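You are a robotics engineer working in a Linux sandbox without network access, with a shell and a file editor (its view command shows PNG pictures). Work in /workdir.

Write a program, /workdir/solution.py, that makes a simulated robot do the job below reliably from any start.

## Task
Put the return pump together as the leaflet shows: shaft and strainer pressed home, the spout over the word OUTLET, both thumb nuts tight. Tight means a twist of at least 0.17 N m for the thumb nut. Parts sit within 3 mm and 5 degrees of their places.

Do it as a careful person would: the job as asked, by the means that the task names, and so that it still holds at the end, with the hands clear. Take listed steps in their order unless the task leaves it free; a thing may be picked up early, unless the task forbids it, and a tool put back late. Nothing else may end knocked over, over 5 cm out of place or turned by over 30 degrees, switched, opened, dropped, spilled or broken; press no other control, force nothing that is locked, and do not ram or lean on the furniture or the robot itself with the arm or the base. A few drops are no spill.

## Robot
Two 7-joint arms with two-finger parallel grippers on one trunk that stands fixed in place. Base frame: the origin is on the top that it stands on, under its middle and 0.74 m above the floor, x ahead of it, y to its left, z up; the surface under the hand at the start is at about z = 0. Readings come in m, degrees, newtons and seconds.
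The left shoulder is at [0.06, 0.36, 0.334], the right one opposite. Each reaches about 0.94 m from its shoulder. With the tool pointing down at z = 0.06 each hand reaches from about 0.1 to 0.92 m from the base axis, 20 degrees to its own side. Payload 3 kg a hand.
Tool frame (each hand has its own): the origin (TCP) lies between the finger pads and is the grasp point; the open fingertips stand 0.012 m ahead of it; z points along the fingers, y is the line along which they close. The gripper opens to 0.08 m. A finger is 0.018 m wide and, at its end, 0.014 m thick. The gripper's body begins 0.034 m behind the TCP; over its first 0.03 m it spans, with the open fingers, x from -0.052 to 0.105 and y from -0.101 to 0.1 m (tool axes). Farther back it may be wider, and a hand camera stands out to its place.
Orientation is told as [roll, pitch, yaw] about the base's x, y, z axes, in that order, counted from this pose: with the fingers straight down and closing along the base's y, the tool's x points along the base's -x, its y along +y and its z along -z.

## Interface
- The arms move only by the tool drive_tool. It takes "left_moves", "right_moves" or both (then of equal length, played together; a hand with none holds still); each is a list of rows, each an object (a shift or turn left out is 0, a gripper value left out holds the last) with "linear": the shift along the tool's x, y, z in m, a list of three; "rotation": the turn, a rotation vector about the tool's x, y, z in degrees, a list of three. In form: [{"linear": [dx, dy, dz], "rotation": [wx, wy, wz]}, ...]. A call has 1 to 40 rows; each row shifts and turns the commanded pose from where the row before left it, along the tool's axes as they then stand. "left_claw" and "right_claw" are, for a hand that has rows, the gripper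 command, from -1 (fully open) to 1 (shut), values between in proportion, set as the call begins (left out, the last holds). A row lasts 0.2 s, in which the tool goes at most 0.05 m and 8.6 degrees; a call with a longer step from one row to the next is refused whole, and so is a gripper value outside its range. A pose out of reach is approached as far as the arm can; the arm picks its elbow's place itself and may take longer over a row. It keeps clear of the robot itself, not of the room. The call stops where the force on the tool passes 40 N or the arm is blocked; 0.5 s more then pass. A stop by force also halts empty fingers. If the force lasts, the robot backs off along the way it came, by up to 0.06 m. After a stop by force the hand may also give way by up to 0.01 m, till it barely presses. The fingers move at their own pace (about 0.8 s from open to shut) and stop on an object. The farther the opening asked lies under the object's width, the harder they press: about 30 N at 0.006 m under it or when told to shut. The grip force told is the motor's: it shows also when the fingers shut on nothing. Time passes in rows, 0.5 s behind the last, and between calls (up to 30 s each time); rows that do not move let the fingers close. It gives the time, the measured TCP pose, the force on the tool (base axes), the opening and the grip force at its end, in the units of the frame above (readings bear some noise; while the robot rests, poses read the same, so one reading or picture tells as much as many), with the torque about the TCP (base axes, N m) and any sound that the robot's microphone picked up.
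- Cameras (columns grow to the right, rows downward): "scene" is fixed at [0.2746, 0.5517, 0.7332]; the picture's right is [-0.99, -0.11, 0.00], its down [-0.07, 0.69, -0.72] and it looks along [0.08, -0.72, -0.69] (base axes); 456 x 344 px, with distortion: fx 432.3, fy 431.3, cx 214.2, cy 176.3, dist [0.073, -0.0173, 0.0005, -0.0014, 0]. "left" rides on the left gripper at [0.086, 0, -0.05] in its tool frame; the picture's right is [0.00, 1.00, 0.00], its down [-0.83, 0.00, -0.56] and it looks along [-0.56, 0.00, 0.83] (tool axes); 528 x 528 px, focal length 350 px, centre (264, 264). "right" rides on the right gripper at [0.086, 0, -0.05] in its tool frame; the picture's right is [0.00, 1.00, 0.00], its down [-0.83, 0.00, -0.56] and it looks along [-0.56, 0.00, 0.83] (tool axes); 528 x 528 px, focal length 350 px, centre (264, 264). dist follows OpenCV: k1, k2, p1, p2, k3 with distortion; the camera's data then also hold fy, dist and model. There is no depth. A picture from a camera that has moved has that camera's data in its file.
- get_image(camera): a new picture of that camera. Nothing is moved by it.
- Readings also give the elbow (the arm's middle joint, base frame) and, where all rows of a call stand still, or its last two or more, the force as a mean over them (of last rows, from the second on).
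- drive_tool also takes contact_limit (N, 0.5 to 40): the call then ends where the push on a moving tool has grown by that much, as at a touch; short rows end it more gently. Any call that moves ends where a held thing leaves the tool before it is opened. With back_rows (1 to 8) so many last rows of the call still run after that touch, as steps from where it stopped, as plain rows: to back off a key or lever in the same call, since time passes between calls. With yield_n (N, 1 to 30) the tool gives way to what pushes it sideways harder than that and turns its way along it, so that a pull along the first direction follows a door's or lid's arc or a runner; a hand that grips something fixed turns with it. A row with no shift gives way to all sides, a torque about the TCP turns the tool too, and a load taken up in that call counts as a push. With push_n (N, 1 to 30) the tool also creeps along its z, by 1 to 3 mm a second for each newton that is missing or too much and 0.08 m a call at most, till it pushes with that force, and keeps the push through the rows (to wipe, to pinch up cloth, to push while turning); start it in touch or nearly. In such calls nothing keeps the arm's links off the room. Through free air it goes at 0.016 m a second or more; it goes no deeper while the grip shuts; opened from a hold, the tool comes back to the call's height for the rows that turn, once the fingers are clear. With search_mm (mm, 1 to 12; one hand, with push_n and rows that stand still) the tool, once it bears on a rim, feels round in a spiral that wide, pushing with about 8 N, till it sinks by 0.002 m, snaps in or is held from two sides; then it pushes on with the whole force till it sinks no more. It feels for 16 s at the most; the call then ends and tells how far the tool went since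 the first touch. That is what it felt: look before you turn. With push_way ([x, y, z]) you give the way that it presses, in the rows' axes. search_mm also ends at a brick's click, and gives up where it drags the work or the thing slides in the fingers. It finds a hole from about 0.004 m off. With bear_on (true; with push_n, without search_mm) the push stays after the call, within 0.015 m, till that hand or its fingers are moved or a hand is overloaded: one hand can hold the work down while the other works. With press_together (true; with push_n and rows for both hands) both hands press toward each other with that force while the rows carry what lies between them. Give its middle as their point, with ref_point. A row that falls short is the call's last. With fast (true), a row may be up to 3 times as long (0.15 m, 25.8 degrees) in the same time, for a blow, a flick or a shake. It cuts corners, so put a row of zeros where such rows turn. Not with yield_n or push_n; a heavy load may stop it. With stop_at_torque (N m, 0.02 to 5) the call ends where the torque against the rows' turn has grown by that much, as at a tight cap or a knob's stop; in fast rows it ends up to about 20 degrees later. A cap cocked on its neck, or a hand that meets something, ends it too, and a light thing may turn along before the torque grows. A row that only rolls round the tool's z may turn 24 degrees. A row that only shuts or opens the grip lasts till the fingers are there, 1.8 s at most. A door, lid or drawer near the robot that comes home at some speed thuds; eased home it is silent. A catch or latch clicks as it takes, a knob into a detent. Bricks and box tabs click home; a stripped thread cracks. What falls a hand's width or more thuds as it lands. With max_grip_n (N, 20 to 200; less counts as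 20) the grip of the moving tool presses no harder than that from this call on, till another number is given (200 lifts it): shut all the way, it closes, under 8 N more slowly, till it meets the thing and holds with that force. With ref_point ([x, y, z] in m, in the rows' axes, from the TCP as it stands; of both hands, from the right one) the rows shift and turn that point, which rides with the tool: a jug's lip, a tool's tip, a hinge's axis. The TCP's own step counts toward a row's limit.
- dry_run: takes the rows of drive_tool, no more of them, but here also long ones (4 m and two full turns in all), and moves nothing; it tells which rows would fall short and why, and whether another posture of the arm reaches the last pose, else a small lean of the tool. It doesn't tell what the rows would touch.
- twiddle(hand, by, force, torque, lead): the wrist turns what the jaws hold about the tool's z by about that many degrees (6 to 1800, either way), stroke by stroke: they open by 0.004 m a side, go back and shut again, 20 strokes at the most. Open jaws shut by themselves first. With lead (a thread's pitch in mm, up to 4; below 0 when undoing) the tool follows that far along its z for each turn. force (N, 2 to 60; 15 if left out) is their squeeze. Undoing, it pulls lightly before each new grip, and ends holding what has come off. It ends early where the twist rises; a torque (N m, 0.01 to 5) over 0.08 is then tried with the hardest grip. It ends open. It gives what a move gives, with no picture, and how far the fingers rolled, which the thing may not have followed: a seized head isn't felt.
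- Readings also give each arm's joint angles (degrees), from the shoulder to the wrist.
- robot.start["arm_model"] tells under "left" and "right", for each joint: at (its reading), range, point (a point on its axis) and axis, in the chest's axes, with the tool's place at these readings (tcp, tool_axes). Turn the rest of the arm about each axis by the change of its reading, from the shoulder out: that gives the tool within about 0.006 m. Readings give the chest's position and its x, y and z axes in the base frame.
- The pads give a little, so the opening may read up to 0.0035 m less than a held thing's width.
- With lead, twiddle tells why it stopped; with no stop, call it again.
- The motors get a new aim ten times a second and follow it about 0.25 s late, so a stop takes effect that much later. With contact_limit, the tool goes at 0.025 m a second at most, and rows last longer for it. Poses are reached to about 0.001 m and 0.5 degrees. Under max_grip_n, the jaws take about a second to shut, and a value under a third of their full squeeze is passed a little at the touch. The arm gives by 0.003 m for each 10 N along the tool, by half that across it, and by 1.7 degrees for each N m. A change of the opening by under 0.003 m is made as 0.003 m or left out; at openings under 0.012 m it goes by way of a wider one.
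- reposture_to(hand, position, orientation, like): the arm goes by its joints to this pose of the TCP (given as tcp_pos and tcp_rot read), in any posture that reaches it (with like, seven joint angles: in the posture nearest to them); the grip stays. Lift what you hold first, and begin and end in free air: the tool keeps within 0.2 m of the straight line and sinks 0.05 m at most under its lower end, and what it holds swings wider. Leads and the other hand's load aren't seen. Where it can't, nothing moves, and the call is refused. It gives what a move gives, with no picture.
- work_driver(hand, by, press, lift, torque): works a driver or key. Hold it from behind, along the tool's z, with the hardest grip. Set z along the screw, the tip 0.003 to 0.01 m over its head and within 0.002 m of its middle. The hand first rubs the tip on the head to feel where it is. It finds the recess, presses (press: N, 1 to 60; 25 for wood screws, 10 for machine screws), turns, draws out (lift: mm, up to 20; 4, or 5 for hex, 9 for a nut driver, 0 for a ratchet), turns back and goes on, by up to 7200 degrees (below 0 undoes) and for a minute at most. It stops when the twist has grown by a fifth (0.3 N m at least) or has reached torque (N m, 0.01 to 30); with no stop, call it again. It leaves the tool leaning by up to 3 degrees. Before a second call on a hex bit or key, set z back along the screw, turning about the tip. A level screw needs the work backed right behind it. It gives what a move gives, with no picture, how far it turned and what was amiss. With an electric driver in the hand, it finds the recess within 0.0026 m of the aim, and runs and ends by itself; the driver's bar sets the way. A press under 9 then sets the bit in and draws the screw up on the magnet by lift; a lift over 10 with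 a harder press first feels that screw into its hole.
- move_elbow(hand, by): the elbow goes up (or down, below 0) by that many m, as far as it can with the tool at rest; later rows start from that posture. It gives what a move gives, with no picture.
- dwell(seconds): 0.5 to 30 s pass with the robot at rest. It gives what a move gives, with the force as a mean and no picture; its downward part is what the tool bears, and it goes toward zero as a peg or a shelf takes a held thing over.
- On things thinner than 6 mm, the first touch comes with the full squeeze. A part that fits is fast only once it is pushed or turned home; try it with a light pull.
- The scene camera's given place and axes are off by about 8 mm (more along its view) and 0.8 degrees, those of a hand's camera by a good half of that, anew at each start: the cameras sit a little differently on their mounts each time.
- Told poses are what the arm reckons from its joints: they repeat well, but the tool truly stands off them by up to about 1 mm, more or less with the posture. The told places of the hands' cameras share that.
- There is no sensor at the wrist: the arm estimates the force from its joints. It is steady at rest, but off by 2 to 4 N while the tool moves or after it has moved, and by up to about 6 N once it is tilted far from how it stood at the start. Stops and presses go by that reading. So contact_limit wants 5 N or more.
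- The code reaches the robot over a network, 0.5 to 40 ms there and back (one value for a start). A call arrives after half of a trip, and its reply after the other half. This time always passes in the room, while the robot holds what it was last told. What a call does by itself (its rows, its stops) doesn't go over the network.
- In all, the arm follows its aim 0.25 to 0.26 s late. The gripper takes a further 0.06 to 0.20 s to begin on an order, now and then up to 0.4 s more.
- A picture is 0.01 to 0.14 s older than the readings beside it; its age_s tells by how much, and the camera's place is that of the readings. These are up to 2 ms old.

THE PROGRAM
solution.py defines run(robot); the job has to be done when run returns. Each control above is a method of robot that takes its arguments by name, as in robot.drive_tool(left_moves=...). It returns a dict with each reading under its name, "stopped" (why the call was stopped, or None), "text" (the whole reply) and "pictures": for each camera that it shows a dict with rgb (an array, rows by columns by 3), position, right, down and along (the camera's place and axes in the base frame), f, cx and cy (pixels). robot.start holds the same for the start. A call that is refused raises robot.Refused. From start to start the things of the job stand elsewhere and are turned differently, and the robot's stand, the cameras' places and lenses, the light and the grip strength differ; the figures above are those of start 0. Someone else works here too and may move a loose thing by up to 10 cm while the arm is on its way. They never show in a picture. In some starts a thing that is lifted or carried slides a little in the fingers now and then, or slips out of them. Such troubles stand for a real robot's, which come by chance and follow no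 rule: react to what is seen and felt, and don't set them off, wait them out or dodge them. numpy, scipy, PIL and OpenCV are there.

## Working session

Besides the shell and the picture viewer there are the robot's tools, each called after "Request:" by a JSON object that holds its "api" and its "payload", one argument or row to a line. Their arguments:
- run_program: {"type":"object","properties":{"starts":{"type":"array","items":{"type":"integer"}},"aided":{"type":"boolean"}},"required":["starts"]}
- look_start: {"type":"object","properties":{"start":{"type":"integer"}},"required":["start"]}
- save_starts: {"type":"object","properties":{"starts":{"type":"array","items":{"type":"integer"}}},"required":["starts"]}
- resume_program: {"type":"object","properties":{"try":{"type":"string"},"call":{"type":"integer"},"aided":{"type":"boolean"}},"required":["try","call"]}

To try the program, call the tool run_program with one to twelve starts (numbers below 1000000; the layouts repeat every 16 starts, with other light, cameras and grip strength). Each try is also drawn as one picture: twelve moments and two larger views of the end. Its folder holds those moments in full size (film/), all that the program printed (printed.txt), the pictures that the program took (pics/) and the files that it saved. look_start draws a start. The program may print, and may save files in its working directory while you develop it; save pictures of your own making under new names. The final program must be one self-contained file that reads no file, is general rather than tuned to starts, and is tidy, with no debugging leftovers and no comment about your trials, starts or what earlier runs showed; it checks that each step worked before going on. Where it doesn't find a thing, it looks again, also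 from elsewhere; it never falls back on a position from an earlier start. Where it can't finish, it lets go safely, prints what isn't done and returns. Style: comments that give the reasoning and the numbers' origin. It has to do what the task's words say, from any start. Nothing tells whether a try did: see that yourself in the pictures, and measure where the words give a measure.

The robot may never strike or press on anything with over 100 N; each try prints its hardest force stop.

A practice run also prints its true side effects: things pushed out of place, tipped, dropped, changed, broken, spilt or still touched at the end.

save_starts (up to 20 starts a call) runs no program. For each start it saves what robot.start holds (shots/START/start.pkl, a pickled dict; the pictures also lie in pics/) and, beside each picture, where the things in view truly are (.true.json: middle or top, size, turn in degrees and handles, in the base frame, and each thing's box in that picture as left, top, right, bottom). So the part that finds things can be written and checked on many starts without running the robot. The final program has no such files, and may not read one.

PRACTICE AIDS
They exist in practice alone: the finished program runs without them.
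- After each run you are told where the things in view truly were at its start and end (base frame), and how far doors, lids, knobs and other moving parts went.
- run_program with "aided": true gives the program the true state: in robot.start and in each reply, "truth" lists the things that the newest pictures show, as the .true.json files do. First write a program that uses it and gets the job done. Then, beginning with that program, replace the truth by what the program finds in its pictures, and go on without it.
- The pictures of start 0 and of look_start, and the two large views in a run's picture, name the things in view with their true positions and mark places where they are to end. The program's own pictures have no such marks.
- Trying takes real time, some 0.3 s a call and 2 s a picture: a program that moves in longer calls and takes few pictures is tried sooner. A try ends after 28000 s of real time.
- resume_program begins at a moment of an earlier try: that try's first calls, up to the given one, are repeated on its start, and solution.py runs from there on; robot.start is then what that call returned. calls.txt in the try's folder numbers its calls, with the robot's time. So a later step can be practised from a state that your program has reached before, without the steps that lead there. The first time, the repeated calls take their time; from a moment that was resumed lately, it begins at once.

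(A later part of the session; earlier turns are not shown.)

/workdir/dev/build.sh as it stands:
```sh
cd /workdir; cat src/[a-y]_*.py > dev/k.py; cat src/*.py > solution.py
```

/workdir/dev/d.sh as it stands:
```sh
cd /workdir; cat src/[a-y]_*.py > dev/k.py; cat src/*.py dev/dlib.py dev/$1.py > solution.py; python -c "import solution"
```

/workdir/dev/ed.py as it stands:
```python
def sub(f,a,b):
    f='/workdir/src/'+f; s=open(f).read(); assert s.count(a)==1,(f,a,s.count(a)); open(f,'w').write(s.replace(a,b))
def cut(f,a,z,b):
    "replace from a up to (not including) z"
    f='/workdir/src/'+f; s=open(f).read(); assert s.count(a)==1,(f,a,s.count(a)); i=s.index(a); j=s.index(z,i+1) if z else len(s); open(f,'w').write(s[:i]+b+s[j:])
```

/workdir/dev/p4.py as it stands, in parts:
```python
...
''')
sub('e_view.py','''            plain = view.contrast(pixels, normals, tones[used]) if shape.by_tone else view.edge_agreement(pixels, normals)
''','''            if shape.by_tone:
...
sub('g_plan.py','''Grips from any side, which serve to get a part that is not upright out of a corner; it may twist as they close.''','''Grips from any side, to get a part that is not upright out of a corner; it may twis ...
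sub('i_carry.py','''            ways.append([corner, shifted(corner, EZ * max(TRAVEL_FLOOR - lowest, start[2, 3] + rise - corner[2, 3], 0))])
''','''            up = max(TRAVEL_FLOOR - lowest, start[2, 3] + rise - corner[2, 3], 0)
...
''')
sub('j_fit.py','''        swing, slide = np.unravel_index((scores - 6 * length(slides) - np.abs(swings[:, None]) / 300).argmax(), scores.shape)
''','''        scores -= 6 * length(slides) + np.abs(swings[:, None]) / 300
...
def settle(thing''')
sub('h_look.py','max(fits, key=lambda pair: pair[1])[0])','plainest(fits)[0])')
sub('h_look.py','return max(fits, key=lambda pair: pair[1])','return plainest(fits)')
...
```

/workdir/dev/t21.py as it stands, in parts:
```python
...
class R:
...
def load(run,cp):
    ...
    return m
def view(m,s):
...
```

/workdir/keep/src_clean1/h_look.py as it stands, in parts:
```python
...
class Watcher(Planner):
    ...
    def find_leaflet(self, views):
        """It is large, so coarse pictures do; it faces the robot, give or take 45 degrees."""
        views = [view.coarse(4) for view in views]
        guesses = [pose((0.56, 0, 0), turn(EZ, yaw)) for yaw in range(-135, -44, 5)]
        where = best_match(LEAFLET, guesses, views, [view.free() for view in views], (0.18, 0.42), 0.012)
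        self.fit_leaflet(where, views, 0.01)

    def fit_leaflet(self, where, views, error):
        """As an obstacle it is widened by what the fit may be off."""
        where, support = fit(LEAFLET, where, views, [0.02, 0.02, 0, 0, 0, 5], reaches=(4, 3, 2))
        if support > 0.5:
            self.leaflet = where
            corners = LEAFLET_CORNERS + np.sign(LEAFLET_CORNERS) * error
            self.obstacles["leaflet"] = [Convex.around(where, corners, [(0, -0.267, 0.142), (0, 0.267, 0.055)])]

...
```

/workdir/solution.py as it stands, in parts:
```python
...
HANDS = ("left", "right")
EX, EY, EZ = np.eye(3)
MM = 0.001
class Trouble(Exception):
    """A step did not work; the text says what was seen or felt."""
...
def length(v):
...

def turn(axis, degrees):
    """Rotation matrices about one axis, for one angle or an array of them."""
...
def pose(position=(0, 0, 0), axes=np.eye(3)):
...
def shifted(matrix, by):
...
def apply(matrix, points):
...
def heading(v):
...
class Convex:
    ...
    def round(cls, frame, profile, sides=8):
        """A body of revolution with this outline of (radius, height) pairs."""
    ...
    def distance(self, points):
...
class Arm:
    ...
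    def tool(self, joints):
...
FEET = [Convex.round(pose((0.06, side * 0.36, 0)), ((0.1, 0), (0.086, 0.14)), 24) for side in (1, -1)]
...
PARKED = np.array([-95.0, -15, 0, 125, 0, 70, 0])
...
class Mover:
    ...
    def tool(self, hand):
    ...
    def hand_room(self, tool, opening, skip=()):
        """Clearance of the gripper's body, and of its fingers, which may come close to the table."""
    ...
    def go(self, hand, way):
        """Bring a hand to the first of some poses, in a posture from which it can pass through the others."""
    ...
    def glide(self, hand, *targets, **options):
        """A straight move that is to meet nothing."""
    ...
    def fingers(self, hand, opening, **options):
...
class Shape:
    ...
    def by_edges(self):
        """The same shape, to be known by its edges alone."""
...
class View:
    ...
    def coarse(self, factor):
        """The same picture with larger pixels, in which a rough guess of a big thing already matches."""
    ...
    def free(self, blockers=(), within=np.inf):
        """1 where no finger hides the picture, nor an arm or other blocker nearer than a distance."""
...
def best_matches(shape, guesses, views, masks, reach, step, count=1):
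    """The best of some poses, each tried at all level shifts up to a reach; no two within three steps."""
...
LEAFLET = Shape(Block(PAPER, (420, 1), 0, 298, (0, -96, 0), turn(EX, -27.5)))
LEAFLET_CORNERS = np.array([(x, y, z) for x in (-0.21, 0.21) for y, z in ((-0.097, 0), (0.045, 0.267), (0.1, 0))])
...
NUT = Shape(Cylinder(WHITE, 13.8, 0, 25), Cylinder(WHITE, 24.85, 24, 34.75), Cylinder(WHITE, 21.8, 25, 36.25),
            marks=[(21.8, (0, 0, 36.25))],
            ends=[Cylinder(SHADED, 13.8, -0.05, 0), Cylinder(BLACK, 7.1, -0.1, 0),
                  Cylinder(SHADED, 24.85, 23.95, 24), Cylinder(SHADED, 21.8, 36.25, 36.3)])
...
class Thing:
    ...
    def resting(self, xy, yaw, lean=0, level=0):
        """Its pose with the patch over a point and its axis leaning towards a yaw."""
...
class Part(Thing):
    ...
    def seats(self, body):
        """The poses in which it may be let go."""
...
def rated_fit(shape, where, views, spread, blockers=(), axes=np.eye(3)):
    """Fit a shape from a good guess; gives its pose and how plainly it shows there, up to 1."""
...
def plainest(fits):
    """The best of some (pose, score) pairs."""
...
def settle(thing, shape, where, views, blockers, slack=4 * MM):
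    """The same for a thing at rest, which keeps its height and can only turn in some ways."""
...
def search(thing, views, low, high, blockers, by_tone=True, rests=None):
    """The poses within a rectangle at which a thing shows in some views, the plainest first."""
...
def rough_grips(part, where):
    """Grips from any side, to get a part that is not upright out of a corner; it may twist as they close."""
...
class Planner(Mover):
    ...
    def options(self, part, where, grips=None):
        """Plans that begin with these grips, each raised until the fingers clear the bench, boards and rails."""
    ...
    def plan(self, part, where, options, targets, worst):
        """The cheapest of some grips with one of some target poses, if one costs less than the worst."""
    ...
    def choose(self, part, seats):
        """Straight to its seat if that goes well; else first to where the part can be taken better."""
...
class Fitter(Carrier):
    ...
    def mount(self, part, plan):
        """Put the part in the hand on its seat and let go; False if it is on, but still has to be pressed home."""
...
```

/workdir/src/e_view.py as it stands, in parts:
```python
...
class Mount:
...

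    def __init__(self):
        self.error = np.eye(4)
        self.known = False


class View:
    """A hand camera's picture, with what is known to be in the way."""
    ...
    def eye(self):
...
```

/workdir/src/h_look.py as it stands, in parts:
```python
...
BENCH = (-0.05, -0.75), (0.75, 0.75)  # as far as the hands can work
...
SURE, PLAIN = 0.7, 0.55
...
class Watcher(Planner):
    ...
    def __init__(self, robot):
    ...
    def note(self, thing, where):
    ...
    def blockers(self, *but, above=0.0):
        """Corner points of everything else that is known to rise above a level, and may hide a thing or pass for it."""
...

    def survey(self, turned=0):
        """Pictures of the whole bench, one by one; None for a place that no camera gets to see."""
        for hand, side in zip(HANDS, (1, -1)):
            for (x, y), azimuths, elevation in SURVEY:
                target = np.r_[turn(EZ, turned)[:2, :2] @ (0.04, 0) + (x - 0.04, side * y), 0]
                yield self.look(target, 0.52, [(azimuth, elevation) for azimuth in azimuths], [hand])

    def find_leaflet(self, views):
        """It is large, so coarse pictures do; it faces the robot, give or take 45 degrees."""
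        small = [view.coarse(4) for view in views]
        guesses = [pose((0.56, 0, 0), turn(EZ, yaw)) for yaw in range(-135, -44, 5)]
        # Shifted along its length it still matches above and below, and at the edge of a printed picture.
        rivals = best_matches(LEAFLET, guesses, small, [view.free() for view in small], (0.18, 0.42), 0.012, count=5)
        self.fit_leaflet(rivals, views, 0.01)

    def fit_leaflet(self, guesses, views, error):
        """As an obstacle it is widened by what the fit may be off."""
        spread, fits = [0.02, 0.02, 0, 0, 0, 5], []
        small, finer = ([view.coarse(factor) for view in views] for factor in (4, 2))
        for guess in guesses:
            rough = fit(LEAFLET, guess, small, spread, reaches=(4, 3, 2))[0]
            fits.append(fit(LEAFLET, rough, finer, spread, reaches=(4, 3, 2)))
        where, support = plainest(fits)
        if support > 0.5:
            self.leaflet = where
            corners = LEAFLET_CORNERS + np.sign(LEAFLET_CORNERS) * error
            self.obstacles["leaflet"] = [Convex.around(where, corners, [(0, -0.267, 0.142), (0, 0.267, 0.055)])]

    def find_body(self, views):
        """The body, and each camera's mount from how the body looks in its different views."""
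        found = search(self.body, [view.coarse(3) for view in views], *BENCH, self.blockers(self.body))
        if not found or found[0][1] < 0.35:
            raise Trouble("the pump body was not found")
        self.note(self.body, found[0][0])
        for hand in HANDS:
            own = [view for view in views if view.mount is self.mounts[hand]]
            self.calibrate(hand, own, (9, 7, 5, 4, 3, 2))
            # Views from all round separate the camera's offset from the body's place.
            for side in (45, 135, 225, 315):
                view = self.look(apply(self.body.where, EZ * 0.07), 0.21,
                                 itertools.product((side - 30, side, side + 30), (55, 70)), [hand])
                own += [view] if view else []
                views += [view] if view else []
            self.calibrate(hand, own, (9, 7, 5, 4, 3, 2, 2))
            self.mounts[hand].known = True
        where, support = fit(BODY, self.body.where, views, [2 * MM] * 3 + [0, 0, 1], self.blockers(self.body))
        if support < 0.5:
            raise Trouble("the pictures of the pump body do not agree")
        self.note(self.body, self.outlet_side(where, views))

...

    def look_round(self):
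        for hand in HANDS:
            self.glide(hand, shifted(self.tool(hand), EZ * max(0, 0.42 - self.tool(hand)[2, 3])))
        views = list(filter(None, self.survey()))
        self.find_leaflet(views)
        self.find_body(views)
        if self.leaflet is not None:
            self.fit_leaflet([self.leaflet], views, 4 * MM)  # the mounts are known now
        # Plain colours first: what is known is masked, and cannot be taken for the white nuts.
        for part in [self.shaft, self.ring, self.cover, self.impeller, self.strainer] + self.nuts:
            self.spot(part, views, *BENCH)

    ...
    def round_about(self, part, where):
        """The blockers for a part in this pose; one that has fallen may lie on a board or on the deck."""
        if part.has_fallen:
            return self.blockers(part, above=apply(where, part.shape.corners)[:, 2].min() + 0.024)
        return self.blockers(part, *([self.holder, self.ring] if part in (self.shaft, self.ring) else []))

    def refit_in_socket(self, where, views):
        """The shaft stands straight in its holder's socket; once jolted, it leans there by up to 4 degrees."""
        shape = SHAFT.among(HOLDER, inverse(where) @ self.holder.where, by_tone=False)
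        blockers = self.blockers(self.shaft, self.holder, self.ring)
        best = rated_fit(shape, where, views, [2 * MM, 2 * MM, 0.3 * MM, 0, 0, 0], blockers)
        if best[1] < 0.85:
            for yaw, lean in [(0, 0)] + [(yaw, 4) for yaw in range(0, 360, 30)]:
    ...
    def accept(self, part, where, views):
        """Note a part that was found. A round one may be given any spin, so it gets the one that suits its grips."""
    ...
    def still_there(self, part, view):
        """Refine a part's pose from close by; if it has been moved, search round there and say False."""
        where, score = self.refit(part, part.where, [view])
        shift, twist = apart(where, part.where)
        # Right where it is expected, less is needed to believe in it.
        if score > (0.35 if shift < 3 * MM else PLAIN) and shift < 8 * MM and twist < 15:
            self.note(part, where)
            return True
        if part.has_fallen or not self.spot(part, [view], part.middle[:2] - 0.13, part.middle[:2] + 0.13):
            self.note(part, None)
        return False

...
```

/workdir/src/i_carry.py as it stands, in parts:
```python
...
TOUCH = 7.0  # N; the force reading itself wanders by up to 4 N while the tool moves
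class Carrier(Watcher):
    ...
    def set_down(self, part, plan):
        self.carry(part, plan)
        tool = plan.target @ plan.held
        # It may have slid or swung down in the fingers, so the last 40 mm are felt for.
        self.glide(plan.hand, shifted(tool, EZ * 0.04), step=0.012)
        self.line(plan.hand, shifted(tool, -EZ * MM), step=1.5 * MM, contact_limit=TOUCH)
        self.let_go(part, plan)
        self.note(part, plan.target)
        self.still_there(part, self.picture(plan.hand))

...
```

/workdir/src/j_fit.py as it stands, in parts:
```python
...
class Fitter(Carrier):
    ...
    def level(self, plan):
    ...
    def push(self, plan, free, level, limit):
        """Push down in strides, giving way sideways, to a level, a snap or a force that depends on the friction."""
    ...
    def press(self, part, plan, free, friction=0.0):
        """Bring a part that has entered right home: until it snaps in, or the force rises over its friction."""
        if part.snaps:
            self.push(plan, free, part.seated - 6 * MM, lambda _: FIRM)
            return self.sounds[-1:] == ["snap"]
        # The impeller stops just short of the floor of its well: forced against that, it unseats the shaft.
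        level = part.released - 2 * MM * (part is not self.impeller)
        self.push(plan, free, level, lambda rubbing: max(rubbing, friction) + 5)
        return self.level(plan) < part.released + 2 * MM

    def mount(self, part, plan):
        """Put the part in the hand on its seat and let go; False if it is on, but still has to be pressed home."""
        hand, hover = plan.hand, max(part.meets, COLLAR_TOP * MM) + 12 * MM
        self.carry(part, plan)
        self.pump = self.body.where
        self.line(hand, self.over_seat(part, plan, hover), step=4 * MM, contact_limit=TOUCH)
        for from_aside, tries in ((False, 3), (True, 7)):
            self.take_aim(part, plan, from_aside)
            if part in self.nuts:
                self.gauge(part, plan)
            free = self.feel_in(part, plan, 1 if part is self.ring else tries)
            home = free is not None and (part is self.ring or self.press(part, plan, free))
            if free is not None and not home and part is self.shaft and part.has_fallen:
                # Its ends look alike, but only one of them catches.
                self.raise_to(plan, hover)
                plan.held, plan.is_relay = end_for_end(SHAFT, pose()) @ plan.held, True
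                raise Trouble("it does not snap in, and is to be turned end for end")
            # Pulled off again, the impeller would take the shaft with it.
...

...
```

```bash
cd /workdir/dev; python - <<'E'
from ed import *
cut('h_look.py','''        small = [view.coarse(4) for view in views]
        guesses = [pose((0.56''','''            corners = LEAFLET_CORNERS + np.sign''','''        views = [view.coarse(4) for view in views]
        guesses = [pose((0.56, 0, 0), turn(EZ, yaw)) for yaw in range(-135, -44, 5)]
        # Shifted along its length it still matches above, below and at a printed picture, so rivals are compared.
        rivals = best_matches(LEAFLET, guesses, views, [view.free() for view in views], (0.18, 0.42), 0.012, count=5)
        self.fit_leaflet(rivals, views, 0.01)

    def fit_leaflet(self, guesses, views, error):
        """As an obstacle it is widened by what the fit may be off."""
        where, score = plainest(rated_fit(LEAFLET, guess, views, [0.02, 0.02, 0, 0, 0, 5]) for guess in guesses)
        if score > 0.5:
            self.leaflet = where
''')
sub('h_look.py','''self.fit_leaflet([self.leaflet], views, 4 * MM)''','''self.fit_leaflet([self.leaflet], [view.coarse(2) for view in views], 4 * MM)''')
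sub('h_look.py','''        if part.has_fallen:
            fits.append(settle(part, part.shape.by_edges(), where, views, blockers))
        return plainest(fits)
''','''        if part.has_fallen:
            fits.append(settle(part, part.shape.by_edges(), where, views, blockers))
        if part in self.nuts and abs(where[2, 2]) < 0.5 and apply(where, NUT.corners)[:, 2].min() < 4 * MM:
            # It may have sagged since it was last seen; taken for level, it would hang askew in the fingers.
            for lean, _ in part.rests[:2]:
                rest = part.resting(apply(where, EZ * part.patch_at)[:2], heading(where[:3, 2]), lean)
                rest, score = settle(part, NUT, rest, views, blockers)
                fits.append((rest, score - 0.08))
        return plainest(fits)
''')
sub('h_look.py','''        if score > (0.35 if shift < 3 * MM else PLAIN) and shift < 8 * MM and twist < 15:
            self.note(part, where)
            return True
''','''        if score > (0.35 if shift < 3 * MM else PLAIN) and shift < 8 * MM and twist < 15:
            tipped = abs(where[2, 2] - part.where[2, 2]) > 0.1
            self.note(part, where)
            return not tipped
''')
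sub('h_look.py','''if it has been moved, search round there and say False."""''','''False if it has tipped or been moved, and is to be taken otherwise."""''')
sub('i_carry.py','''        self.note(part, plan.target)
        self.still_there''','''        self.accept(part, plan.target, [])
        self.still_there''')
sub('j_fit.py','''        # The impeller stops just short of the floor of its well: forced against that, it unseats the shaft.
''','''        if part in self.nuts:
            # One that meets nothing has gone down beside its stud, and would fall if it were let go.
            self.push(plan, free, part.released - 3 * MM, lambda _: TOUCH + 2)
            return abs(self.level(plan) - part.released - 0.3 * MM) < 2 * MM
        # The impeller stops just short of the floor of its well: forced against that, it unseats the shaft.
''')
E
cd ..; sh dev/build.sh; awk 'length>120' solution.py; cd dev; cat > t54.py <<'E'
from t21 import *
for r in sys.argv[1:]:
    S=pickle.load(open(r+'/shots.pkl','rb')); m=Fitter(R())
    T=[t for s in S for t in s[2].get('truth',[]) if 'leaf' in t['name']][0]
    V=[view(m,s) for s in S[:18]]; m.find_leaflet(V[:10]); a=1000*length(m.leaflet[:2,3]-T['centre'][:2])
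    c=pickle.load(open(r+'/cp_look.pkl','rb'))
    for h in HANDS: m.mounts[h].error=c['mounts'][h]; m.mounts[h].known=True
    w,s=rated_fit(LEAFLET,m.leaflet,[v.coarse(2) for v in V],[0.02, 0.02, 0, 0, 0, 5])
    print(r[-8:],round(a),round(1000*length(w[:2,3]-T['centre'][:2])),round(s,2),end=' | ',flush=True)
E
python t54.py ../runs/068_start109 ../runs/067_start109 ../runs/055_start* > /tmp/a.txt & python t54.py ../runs/059_start* > /tmp/b.txt; wait; cat /tmp/a.txt /tmp/b.txt
```

```text
start109 3 3 0.85 | start109 3 3 0.86 | _start26 3 3 0.88 | _start27 2 2 0.85 | _start28 6 3 0.75 | _start29 6 3 0.89 | _start30 6 4 0.83 | _start31 3 3 0.85 | _start32 5 3 0.82 | _start33 1 3 0.88 | _start34 3 2 0.85 | _start35 2 2 0.81 | _start36 9 3 0.92 | _start37 1 4 0.87 | _start38 2 3 0.84 | _start39 3 3 0.77 | _start40 2 2 0.87 | _start41 2 4 0.95 | _start42 2 2 0.86 | _start43 4 2 0.88 | _start44 3 2 0.81 | _start45 3 4 0.82 | _start46 3 4 0.86 | _start47 5 5 0.86 | _start51 2 2 0.91 | _start52 3 2 0.85 | 
```

```bash
cd /workdir/dev; python - <<'E'
from ed import *
sub('h_look.py','''        self.fit_leaflet(rivals, views, 0.01)
''','''        self.fit_leaflet(rivals, views, 0.01)
        if self.leaflet is None:
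            raise Trouble("the leaflet was not found")
''')
sub('h_look.py','''        found = search(self.body, [view.coarse(3) for view in views], *BENCH, self.blockers(self.body))
''','''        for mount in self.mounts.values():
            mount.forget()
        found = search(self.body, [view.coarse(3) for view in views], *BENCH, self.blockers(self.body))
''')
sub('e_view.py','''    def __init__(self):
        self.error = np.eye(4)
        self.known = False
''','''    def __init__(self):
        self.forget()

    def forget(self):
        self.error, self.known = np.eye(4), False
''')
cut('h_look.py','''    def look_round(self):''','''        # Plain colours first''','''    def find_bearings(self):
        """Survey the bench until the leaflet and the body show, each time from other places; gives the pictures."""
        views = []
        for turned in (0, 120, 240):
            views += filter(None, self.survey(turned))
            try:
                self.find_leaflet(views)
                self.find_body(views)
                return views
            except Trouble as trouble:
                print(f"Looking again: {trouble}")
        raise Trouble("the work place was not made out")

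    def look_round(self):
        for hand in HANDS:
            self.glide(hand, shifted(self.tool(hand), EZ * max(0, 0.42 - self.tool(hand)[2, 3])))
        views = self.find_bearings()
        self.fit_leaflet([self.leaflet], [view.coarse(2) for view in views], 4 * MM)  # the mounts are known now
''')
sub('h_look.py','def survey(self, turned=0):','def survey(self, turned):')
E
cd ..; sh dev/build.sh; awk 'length>120' solution.py; cd dev; cat > t58.py <<'E'
from t21 import *
import collections
m=load('../runs/059_start38','3'); m.now.update({'left_joint angles':PARKED,'right_joint angles':PARKED}); nut=m.nuts[0]
w=nut.resting(np.array([0.105,0.276]),16,77); w=shifted(w,np.r_[np.array([0.105,0.276])-apply(w,nut.shape.middle)[:2],0])
for yaw in (16,106,196,286):
    w=nut.resting(np.array([0.105,0.276]),yaw,77); w=shifted(w,np.r_[np.array([0.105,0.276])-apply(w,nut.shape.middle)[:2],0])
    m.note(nut,w); print(yaw,'skin to cone',round(1000*FEET[0].distance(apply(w,nut.skin)).min()),round(1000*FEET[0].distance(apply(w,nut.skin)).max()))
    O=[o for o in m.options(nut,w)+m.options(nut,w,rough_grips(nut,w)) if o.hand=='right']
    r=[m.hand_room(w@o.held,o.opening,[nut.name]) for o in O]
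    print(len(O),np.sort(np.round(r,4))[::-1][:6], m.choose(nut,nut.seats(m.body.where)))
E
python t58.py
```

```text
16 skin to cone -13 13
736 [-0.0188 -0.0193 -0.0195 -0.0195 -0.0229 -0.0229] None
106 skin to cone -20 16
736 [-0.019  -0.0199 -0.0214 -0.0219 -0.0229 -0.0229] None
196 skin to cone -17 7
736 [-0.0182 -0.0187 -0.0206 -0.0211 -0.0224 -0.0229] None
286 skin to cone -15 17
736 [-0.018  -0.0187 -0.019  -0.0196 -0.0202 -0.0224] None
```

```bash
cd /workdir; sh dev/d.sh x5
```

```text
(no output)
```

Request:
{"api": "run_program", "payload": {
  "starts": [102,109,112,113,114,115,116,117,118,119,120,121],
  "aided": true
}}

```text
start 102: the program ran to its end; ended at 1411 s after 932 calls; force stops 0; side effects: none; picture: runs/070_start102/film.png
truly, at the start (base frame, m): impeller middle [0.341, 0.344, 0.033], turned 67.0 degrees; orange seal ring middle [0.109, 0.509, 0.021], turned -74.0 degrees; blue pump cover middle [0.215, -0.058, 0.021], turned 116.0 degrees; ceramic shaft middle [0.084, 0.599, 0.051], turned -74.0 degrees; thumb nut middle [0.368, 0.276, 0.013], turned 126.0 degrees; thumb nut middle [0.339, 0.104, 0.013], turned -36.0 degrees; intake strainer middle [0.109, -0.053, 0.018], turned 175.0 degrees; leaflet middle [0.552, 0.276, 0.133], turned -92.0 degrees
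truly, at the end (base frame, m): blue pump cover middle [0.225, 0.229, 0.109], turned -90.0 degrees; thumb nut middle [0.24, 0.184, 0.111], turned -98.0 degrees; thumb nut middle [0.24, 0.276, 0.111], turned 44.0 degrees; intake strainer middle [0.241, 0.229, 0.138], turned -18.0 degrees; leaflet middle [0.552, 0.276, 0.133], turned -92.0 degrees; pump parts holder middle [0.099, 0.543, 0.014], turned -74.0 degrees
first thumb nut: it does not go onto its seat
done

start 109: the program ran to its end; ended at 1534 s after 1014 calls; force stops 0; side effects: none; picture: runs/070_start109/film.png
truly, at the start (base frame, m): impeller middle [0.258, 0.355, 0.033], turned 124.0 degrees; orange seal ring middle [0.184, 0.492, 0.021], turned -129.0 degrees; blue pump cover middle [0.251, -0.29, 0.021], turned -99.0 degrees; ceramic shaft middle [0.242, 0.565, 0.051], turned -129.0 degrees; thumb nut middle [0.415, 0.064, 0.013], turned 104.0 degrees; thumb nut middle [0.097, 0.125, 0.013], turned 43.0 degrees; intake strainer middle [0.375, -0.112, 0.018], turned 34.0 degrees; leaflet middle [0.591, 0.268, 0.133], turned -97.0 degrees
truly, at the end (base frame, m): orange seal ring middle [0.291, 0.18, 0.086], turned 57.0 degrees; blue pump cover middle [0.274, 0.18, 0.109], turned -90.0 degrees; thumb nut middle [0.29, 0.226, 0.111], turned 64.0 degrees; intake strainer middle [0.291, 0.18, 0.138], turned -31.0 degrees; leaflet middle [0.591, 0.268, 0.133], turned -97.0 degrees; pump parts holder middle [0.207, 0.52, 0.014], turned -129.0 degrees
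impeller: the fingers did not get hold of it
cover: the left hand did not arrive: stopped in row 9 (left hand): the held thing left the tool; the commanded pose is now the measured one
second thumb nut: the right arm did not arrive: None
second thumb nut: the right hand did not arrive: stopped in row 6 (right hand): the held thing left the tool; the commanded pose is now the measured one
done

start 112: the program ran to its end; ended at 1552 s after 1007 calls; force stops 0; side effects: none; picture: runs/070_start112/film.png
truly, at the start (base frame, m): impeller middle [0.296, 0.044, 0.033], turned -42.0 degrees; orange seal ring middle [0.145, 0.077, 0.021], turned -74.0 degrees; blue pump cover middle [0.142, -0.193, 0.021], turned 61.0 degrees; ceramic shaft middle [0.119, 0.166, 0.051], turned -74.0 degrees; thumb nut middle [0.285, -0.353, 0.013], turned 62.0 degrees; intake strainer middle [0.447, -0.345, 0.018], turned 138.0 degrees; leaflet middle [0.577, -0.037, 0.133], turned -106.0 degrees
truly, at the end (base frame, m): orange seal ring middle [0.29, -0.121, 0.086], turned -60.0 degrees; blue pump cover middle [0.274, -0.12, 0.109], turned -90.0 degrees; thumb nut middle [0.29, -0.074, 0.111], turned 78.0 degrees; thumb nut middle [0.29, -0.166, 0.111], turned 129.0 degrees; intake strainer middle [0.29, -0.12, 0.138], turned 21.0 degrees; leaflet middle [0.577, -0.037, 0.133], turned -106.0 degrees; pump parts holder middle [0.135, 0.11, 0.014], turned -74.0 degrees
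second thumb nut: the right hand did not arrive: stopped in row 8 (right hand): the held thing left the tool; the commanded pose is now the measured one
second thumb nut: the right hand did not arrive: stopped in row 12 (right hand): the held thing left the tool; the commanded pose is now the measured one
second thumb nut: the right hand did not arrive: stopped in row 6 (right hand): the held thing left the tool; the commanded pose is now the measured one
done

start 113: the program ran to its end; ended at 1254 s after 860 calls; force stops 0; side effects: none; picture: runs/070_start113/film.png
truly, at the start (base frame, m): impeller middle [0.459, 0.158, 0.033], turned 159.0 degrees; orange seal ring middle [0.12, 0.164, 0.021], turned -106.0 degrees; blue pump cover middle [0.392, -0.161, 0.021], turned 116.0 degrees; ceramic shaft middle [0.146, 0.254, 0.051], turned -106.0 degrees; thumb nut middle [0.248, -0.341, 0.013], turned 43.0 degrees; thumb nut middle [0.398, -0.494, 0.013], turned -46.0 degrees; intake strainer middle [0.224, -0.225, 0.018], turned 157.0 degrees; leaflet middle [0.578, -0.157, 0.133], turned -91.0 degrees
truly, at the end (base frame, m): blue pump cover middle [0.274, -0.02, 0.109], turned -90.0 degrees; thumb nut middle [0.29, -0.066, 0.111], turned -123.0 degrees; thumb nut middle [0.29, 0.026, 0.111], turned 81.0 degrees; intake strainer middle [0.291, -0.02, 0.138], turned 22.0 degrees; leaflet middle [0.578, -0.157, 0.133], turned -91.0 degrees; pump parts holder middle [0.13, 0.198, 0.014], turned -106.0 degrees
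done

start 114: the program ran to its end; ended at 1537 s after 1015 calls; force stops 0; side effects: none; picture: runs/070_start114/film.png
truly, at the start (base frame, m): impeller middle [0.207, 0.318, 0.033], turned 159.0 degrees; orange seal ring middle [0.353, 0.368, 0.021], turned -109.0 degrees; blue pump cover middle [0.215, -0.24, 0.021], turned 131.0 degrees; ceramic shaft middle [0.384, 0.456, 0.051], turned -109.0 degrees; thumb nut middle [0.24, -0.003, 0.013], turned 83.0 degrees; thumb nut middle [0.084, -0.039, 0.013], turned 64.0 degrees; intake strainer middle [0.373, -0.022, 0.018], turned 35.0 degrees; leaflet middle [0.62, 0.069, 0.133], turned -95.0 degrees; pump parts holder middle [0.365, 0.401, 0.014], turned -109.0 degrees
truly, at the end (base frame, m): blue pump cover middle [0.273, 0.18, 0.109], turned -90.0 degrees; thumb nut middle [0.29, 0.226, 0.111], turned 69.0 degrees; thumb nut middle [0.29, 0.134, 0.111], turned -97.0 degrees; intake strainer middle [0.29, 0.18, 0.138], turned -72.0 degrees; pump parts holder middle [0.365, 0.401, 0.014], turned -109.0 degrees; leaflet middle [0.62, 0.069, 0.133], turned -95.0 degrees
second thumb nut: the left hand did not arrive: stopped in row 4 (left hand): the held thing left the tool; the commanded pose is now the measured one
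strainer: the right hand did not arrive: stopped in row 4 (right hand): the held thing left the tool; the commanded pose is now the measured one
done

start 115: the program ran to its end; ended at 1519 s after 987 calls; force stops 0; side effects: none; picture: runs/070_start115/film.png
truly, at the start (base frame, m): impeller middle [0.294, 0.348, 0.033], turned -131.0 degrees; blue pump cover middle [0.294, -0.034, 0.021], turned 11.0 degrees; thumb nut middle [0.369, -0.19, 0.013], turned 103.0 degrees; thumb nut middle [0.27, -0.142, 0.013], turned 19.0 degrees; intake strainer middle [0.191, -0.249, 0.018], turned 74.0 degrees
truly, at the end (base frame, m): blue pump cover middle [0.275, 0.18, 0.109], turned -90.0 degrees; thumb nut middle [0.29, 0.226, 0.111], turned 71.0 degrees; thumb nut middle [0.29, 0.134, 0.111], turned -137.0 degrees; intake strainer middle [0.291, 0.18, 0.138], turned -72.0 degrees; leaflet middle [0.512, 0.311, 0.133], turned -85.0 degrees; pump parts holder middle [0.168, 0.505, 0.014], turned -116.0 degrees
first thumb nut: the left hand did not arrive: stopped in row 6 (left hand): the held thing left the tool; the commanded pose is now the measured one
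strainer: the left hand did not arrive: stopped in row 4 (left hand): the held thing left the tool; the commanded pose is now the measured one
done

start 116: the program ran to its end; ended at 1310 s after 588 calls; force stops 0; side effects: none; picture: runs/070_start116/film.png
truly, at the start (base frame, m): impeller middle [0.221, 0.069, 0.033], turned -158.0 degrees; orange seal ring middle [0.128, 0.135, 0.021], turned -83.0 degrees; blue pump cover middle [0.144, -0.094, 0.021], turned 12.0 degrees; thumb nut middle [0.203, -0.211, 0.013], turned 101.0 degrees; thumb nut middle [0.216, -0.279, 0.013], turned 35.0 degrees; intake strainer middle [0.35, -0.424, 0.018], turned 14.0 degrees; leaflet middle [0.65, -0.04, 0.133], turned -82.0 degrees
truly, at the end (base frame, m): blue pump cover middle [0.274, -0.121, 0.109], turned -90.0 degrees; thumb nut middle [0.203, -0.211, 0.013], turned 101.0 degrees; thumb nut middle [0.166, -0.285, 0.012], turned -95.0 degrees; intake strainer middle [0.35, -0.424, 0.018], turned 14.0 degrees
seal ring: the right hand did not arrive: stopped in row 7 (right hand): the held thing left the tool; the commanded pose is now the measured one
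first thumb nut: no grip on it is in reach
first thumb nut: no grip on it is in reach
first thumb nut: no grip on it is in reach
first thumb nut: no grip on it is in reach
first thumb nut: no grip on it is in reach
first thumb nut: no grip on it is in reach
first thumb nut: no grip on it is in reach
first thumb nut: no grip on it is in reach
first thumb nut: no grip on it is in reach
first thumb nut: no grip on it is in reach
first thumb nut: no grip on it is in reach
FAILED Trouble('the first thumb nut could not be fitted')
['first thumb nut not fitted', 'second thumb nut not fitted', 'strainer not fitted', 'first thumb nut not tight', 'second thumb nut not tight']

start 117: the program ran to its end; ended at 1205 s after 835 calls; force stops 0; side effects: none; picture: runs/070_start117/film.png
truly, at the start (base frame, m): impeller middle [0.353, 0.256, 0.033], turned 103.0 degrees; orange seal ring middle [0.215, 0.32, 0.021], turned -85.0 degrees; blue pump cover middle [0.437, -0.024, 0.021], turned -79.0 degrees; thumb nut middle [0.168, 0.04, 0.013], turned 136.0 degrees; thumb nut middle [0.36, -0.229, 0.013], turned 160.0 degrees; intake strainer middle [0.281, -0.266, 0.018], turned 120.0 degrees; leaflet middle [0.62, -0.053, 0.133], turned -93.0 degrees
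truly, at the end (base frame, m): blue pump cover middle [0.275, 0.03, 0.109], turned -90.0 degrees; thumb nut middle [0.29, 0.076, 0.111], turned 87.0 degrees; thumb nut middle [0.29, -0.016, 0.111], turned -122.0 degrees; intake strainer middle [0.291, 0.03, 0.138], turned 30.0 degrees; leaflet middle [0.62, -0.053, 0.133], turned -93.0 degrees; pump parts holder middle [0.212, 0.355, 0.014], turned -85.0 degrees
done

start 118: the program ran to its end; ended at 1351 s after 908 calls; force stops 0; side effects: none; picture: runs/070_start118/film.png
truly, at the start (base frame, m): impeller middle [0.341, 0.344, 0.033], turned 67.0 degrees; orange seal ring middle [0.109, 0.509, 0.021], turned -74.0 degrees; blue pump cover middle [0.215, -0.058, 0.021], turned 116.0 degrees; ceramic shaft middle [0.084, 0.599, 0.051], turned -74.0 degrees; thumb nut middle [0.368, 0.276, 0.013], turned 126.0 degrees; thumb nut middle [0.339, 0.104, 0.013], turned -36.0 degrees; intake strainer middle [0.109, -0.053, 0.018], turned 175.0 degrees; leaflet middle [0.552, 0.276, 0.133], turned -92.0 degrees
truly, at the end (base frame, m): blue pump cover middle [0.224, 0.23, 0.109], turned -89.0 degrees; thumb nut middle [0.24, 0.184, 0.111], turned 175.0 degrees; thumb nut middle [0.24, 0.276, 0.111], turned 26.0 degrees; intake strainer middle [0.24, 0.23, 0.138], turned -21.0 degrees; leaflet middle [0.552, 0.276, 0.133], turned -92.0 degrees; pump parts holder middle [0.098, 0.542, 0.014], turned -74.0 degrees
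done

start 119: the program ran to its end; ended at 1539 s after 1006 calls; force stops 0; side effects: none; picture: runs/070_start119/film.png
truly, at the start (base frame, m): blue pump cover middle [0.19, -0.033, 0.021], turned -95.0 degrees; ceramic shaft middle [0.396, 0.405, 0.051], turned -104.0 degrees; thumb nut middle [0.25, -0.134, 0.013], turned 48.0 degrees; thumb nut middle [0.162, 0.083, 0.013], turned 65.0 degrees; intake strainer middle [0.28, -0.051, 0.018], turned -111.0 degrees; leaflet middle [0.518, 0.004, 0.133], turned -73.0 degrees
truly, at the end (base frame, m): blue pump cover middle [0.274, 0.079, 0.109], turned -90.0 degrees; thumb nut middle [0.29, 0.034, 0.111], turned -123.0 degrees; thumb nut middle [0.29, 0.126, 0.111], turned 144.0 degrees; intake strainer middle [0.29, 0.079, 0.138], turned -94.0 degrees; leaflet middle [0.518, 0.004, 0.133], turned -73.0 degrees; pump parts holder middle [0.382, 0.349, 0.014], turned -104.0 degrees
first thumb nut: the right hand did not arrive: stopped in row 9 (right hand): the held thing left the tool; the commanded pose is now the measured one
done

start 120: the program ran to its end; ended at 1192 s after 830 calls; force stops 0; side effects: none; picture: runs/070_start120/film.png
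truly, at the start (base frame, m): impeller middle [0.072, 0.196, 0.033], turned -87.0 degrees; orange seal ring middle [0.184, 0.201, 0.021], turned -75.0 degrees; blue pump cover middle [0.342, -0.436, 0.021], turned -163.0 degrees; ceramic shaft middle [0.161, 0.291, 0.051], turned -75.0 degrees; thumb nut middle [0.158, -0.215, 0.013], turned 54.0 degrees; thumb nut middle [0.355, -0.187, 0.013], turned 105.0 degrees; intake strainer middle [0.338, -0.129, 0.018], turned -6.0 degrees; leaflet middle [0.553, -0.038, 0.133], turned -70.0 degrees
truly, at the end (base frame, m): orange seal ring middle [0.29, -0.021, 0.086], turned 31.0 degrees; blue pump cover middle [0.275, -0.02, 0.109], turned -90.0 degrees; thumb nut middle [0.29, 0.026, 0.111], turned 47.0 degrees; thumb nut middle [0.29, -0.066, 0.111], turned -165.0 degrees; intake strainer middle [0.291, -0.02, 0.138], turned -28.0 degrees; leaflet middle [0.553, -0.038, 0.133], turned -70.0 degrees; pump parts holder middle [0.176, 0.234, 0.014], turned -75.0 degrees
done

start 121: the program ran to its end; ended at 1312 s after 858 calls; force stops 0; side effects: none; picture: runs/070_start121/film.png
truly, at the start (base frame, m): impeller middle [0.118, -0.134, 0.033], turned 91.0 degrees; orange seal ring middle [0.166, 0.077, 0.021], turned -77.0 degrees; blue pump cover middle [0.288, -0.634, 0.021], turned -84.0 degrees; thumb nut middle [0.423, -0.126, 0.013], turned -90.0 degrees; thumb nut middle [0.24, -0.372, 0.013], turned -4.0 degrees; intake strainer middle [0.372, -0.494, 0.018], turned 12.0 degrees; leaflet middle [0.653, -0.169, 0.133], turned -100.0 degrees
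truly, at the end (base frame, m): impeller middle [0.29, -0.22, 0.073], turned 162.0 degrees; blue pump cover middle [0.274, -0.22, 0.109], turned -90.0 degrees; ceramic shaft middle [0.29, -0.22, 0.071], turned -60.0 degrees; thumb nut middle [0.29, -0.266, 0.111], turned -120.0 degrees; thumb nut middle [0.29, -0.174, 0.111], turned 57.0 degrees; intake strainer middle [0.29, -0.22, 0.138], turned 30.0 degrees; leaflet middle [0.653, -0.169, 0.133], turned -100.0 degrees; pump parts holder middle [0.157, 0.112, 0.014], turned -77.0 degrees
done
```

```bash
cd /workdir && wc -l src/*.py && cat dev/t58.py
```

```text
   126 src/a_geom.py
   136 src/b_arm.py
   310 src/c_move.py
   161 src/d_shapes.py
   251 src/e_view.py
   185 src/f_parts.py
   199 src/g_plan.py
   402 src/h_look.py
   152 src/i_carry.py
   268 src/j_fit.py
   106 src/k_screw.py
    49 src/z_run.py
  2345 total
from t21 import *
import collections
m=load('../runs/059_start38','3'); m.now.update({'left_joint angles':PARKED,'right_joint angles':PARKED}); nut=m.nuts[0]
w=nut.resting(np.array([0.105,0.276]),16,77); w=shifted(w,np.r_[np.array([0.105,0.276])-apply(w,nut.shape.middle)[:2],0])
for yaw in (16,106,196,286):
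    w=nut.resting(np.array([0.105,0.276]),yaw,77); w=shifted(w,np.r_[np.array([0.105,0.276])-apply(w,nut.shape.middle)[:2],0])
    m.note(nut,w); print(yaw,'skin to cone',round(1000*FEET[0].distance(apply(w,nut.skin)).min()),round(1000*FEET[0].distance(apply(w,nut.skin)).max()))
    O=[o for o in m.options(nut,w)+m.options(nut,w,rough_grips(nut,w)) if o.hand=='right']
    r=[m.hand_room(w@o.held,o.opening,[nut.name]) for o in O]
    print(len(O),np.sort(np.round(r,4))[::-1][:6], m.choose(nut,nut.seats(m.body.where)))
```

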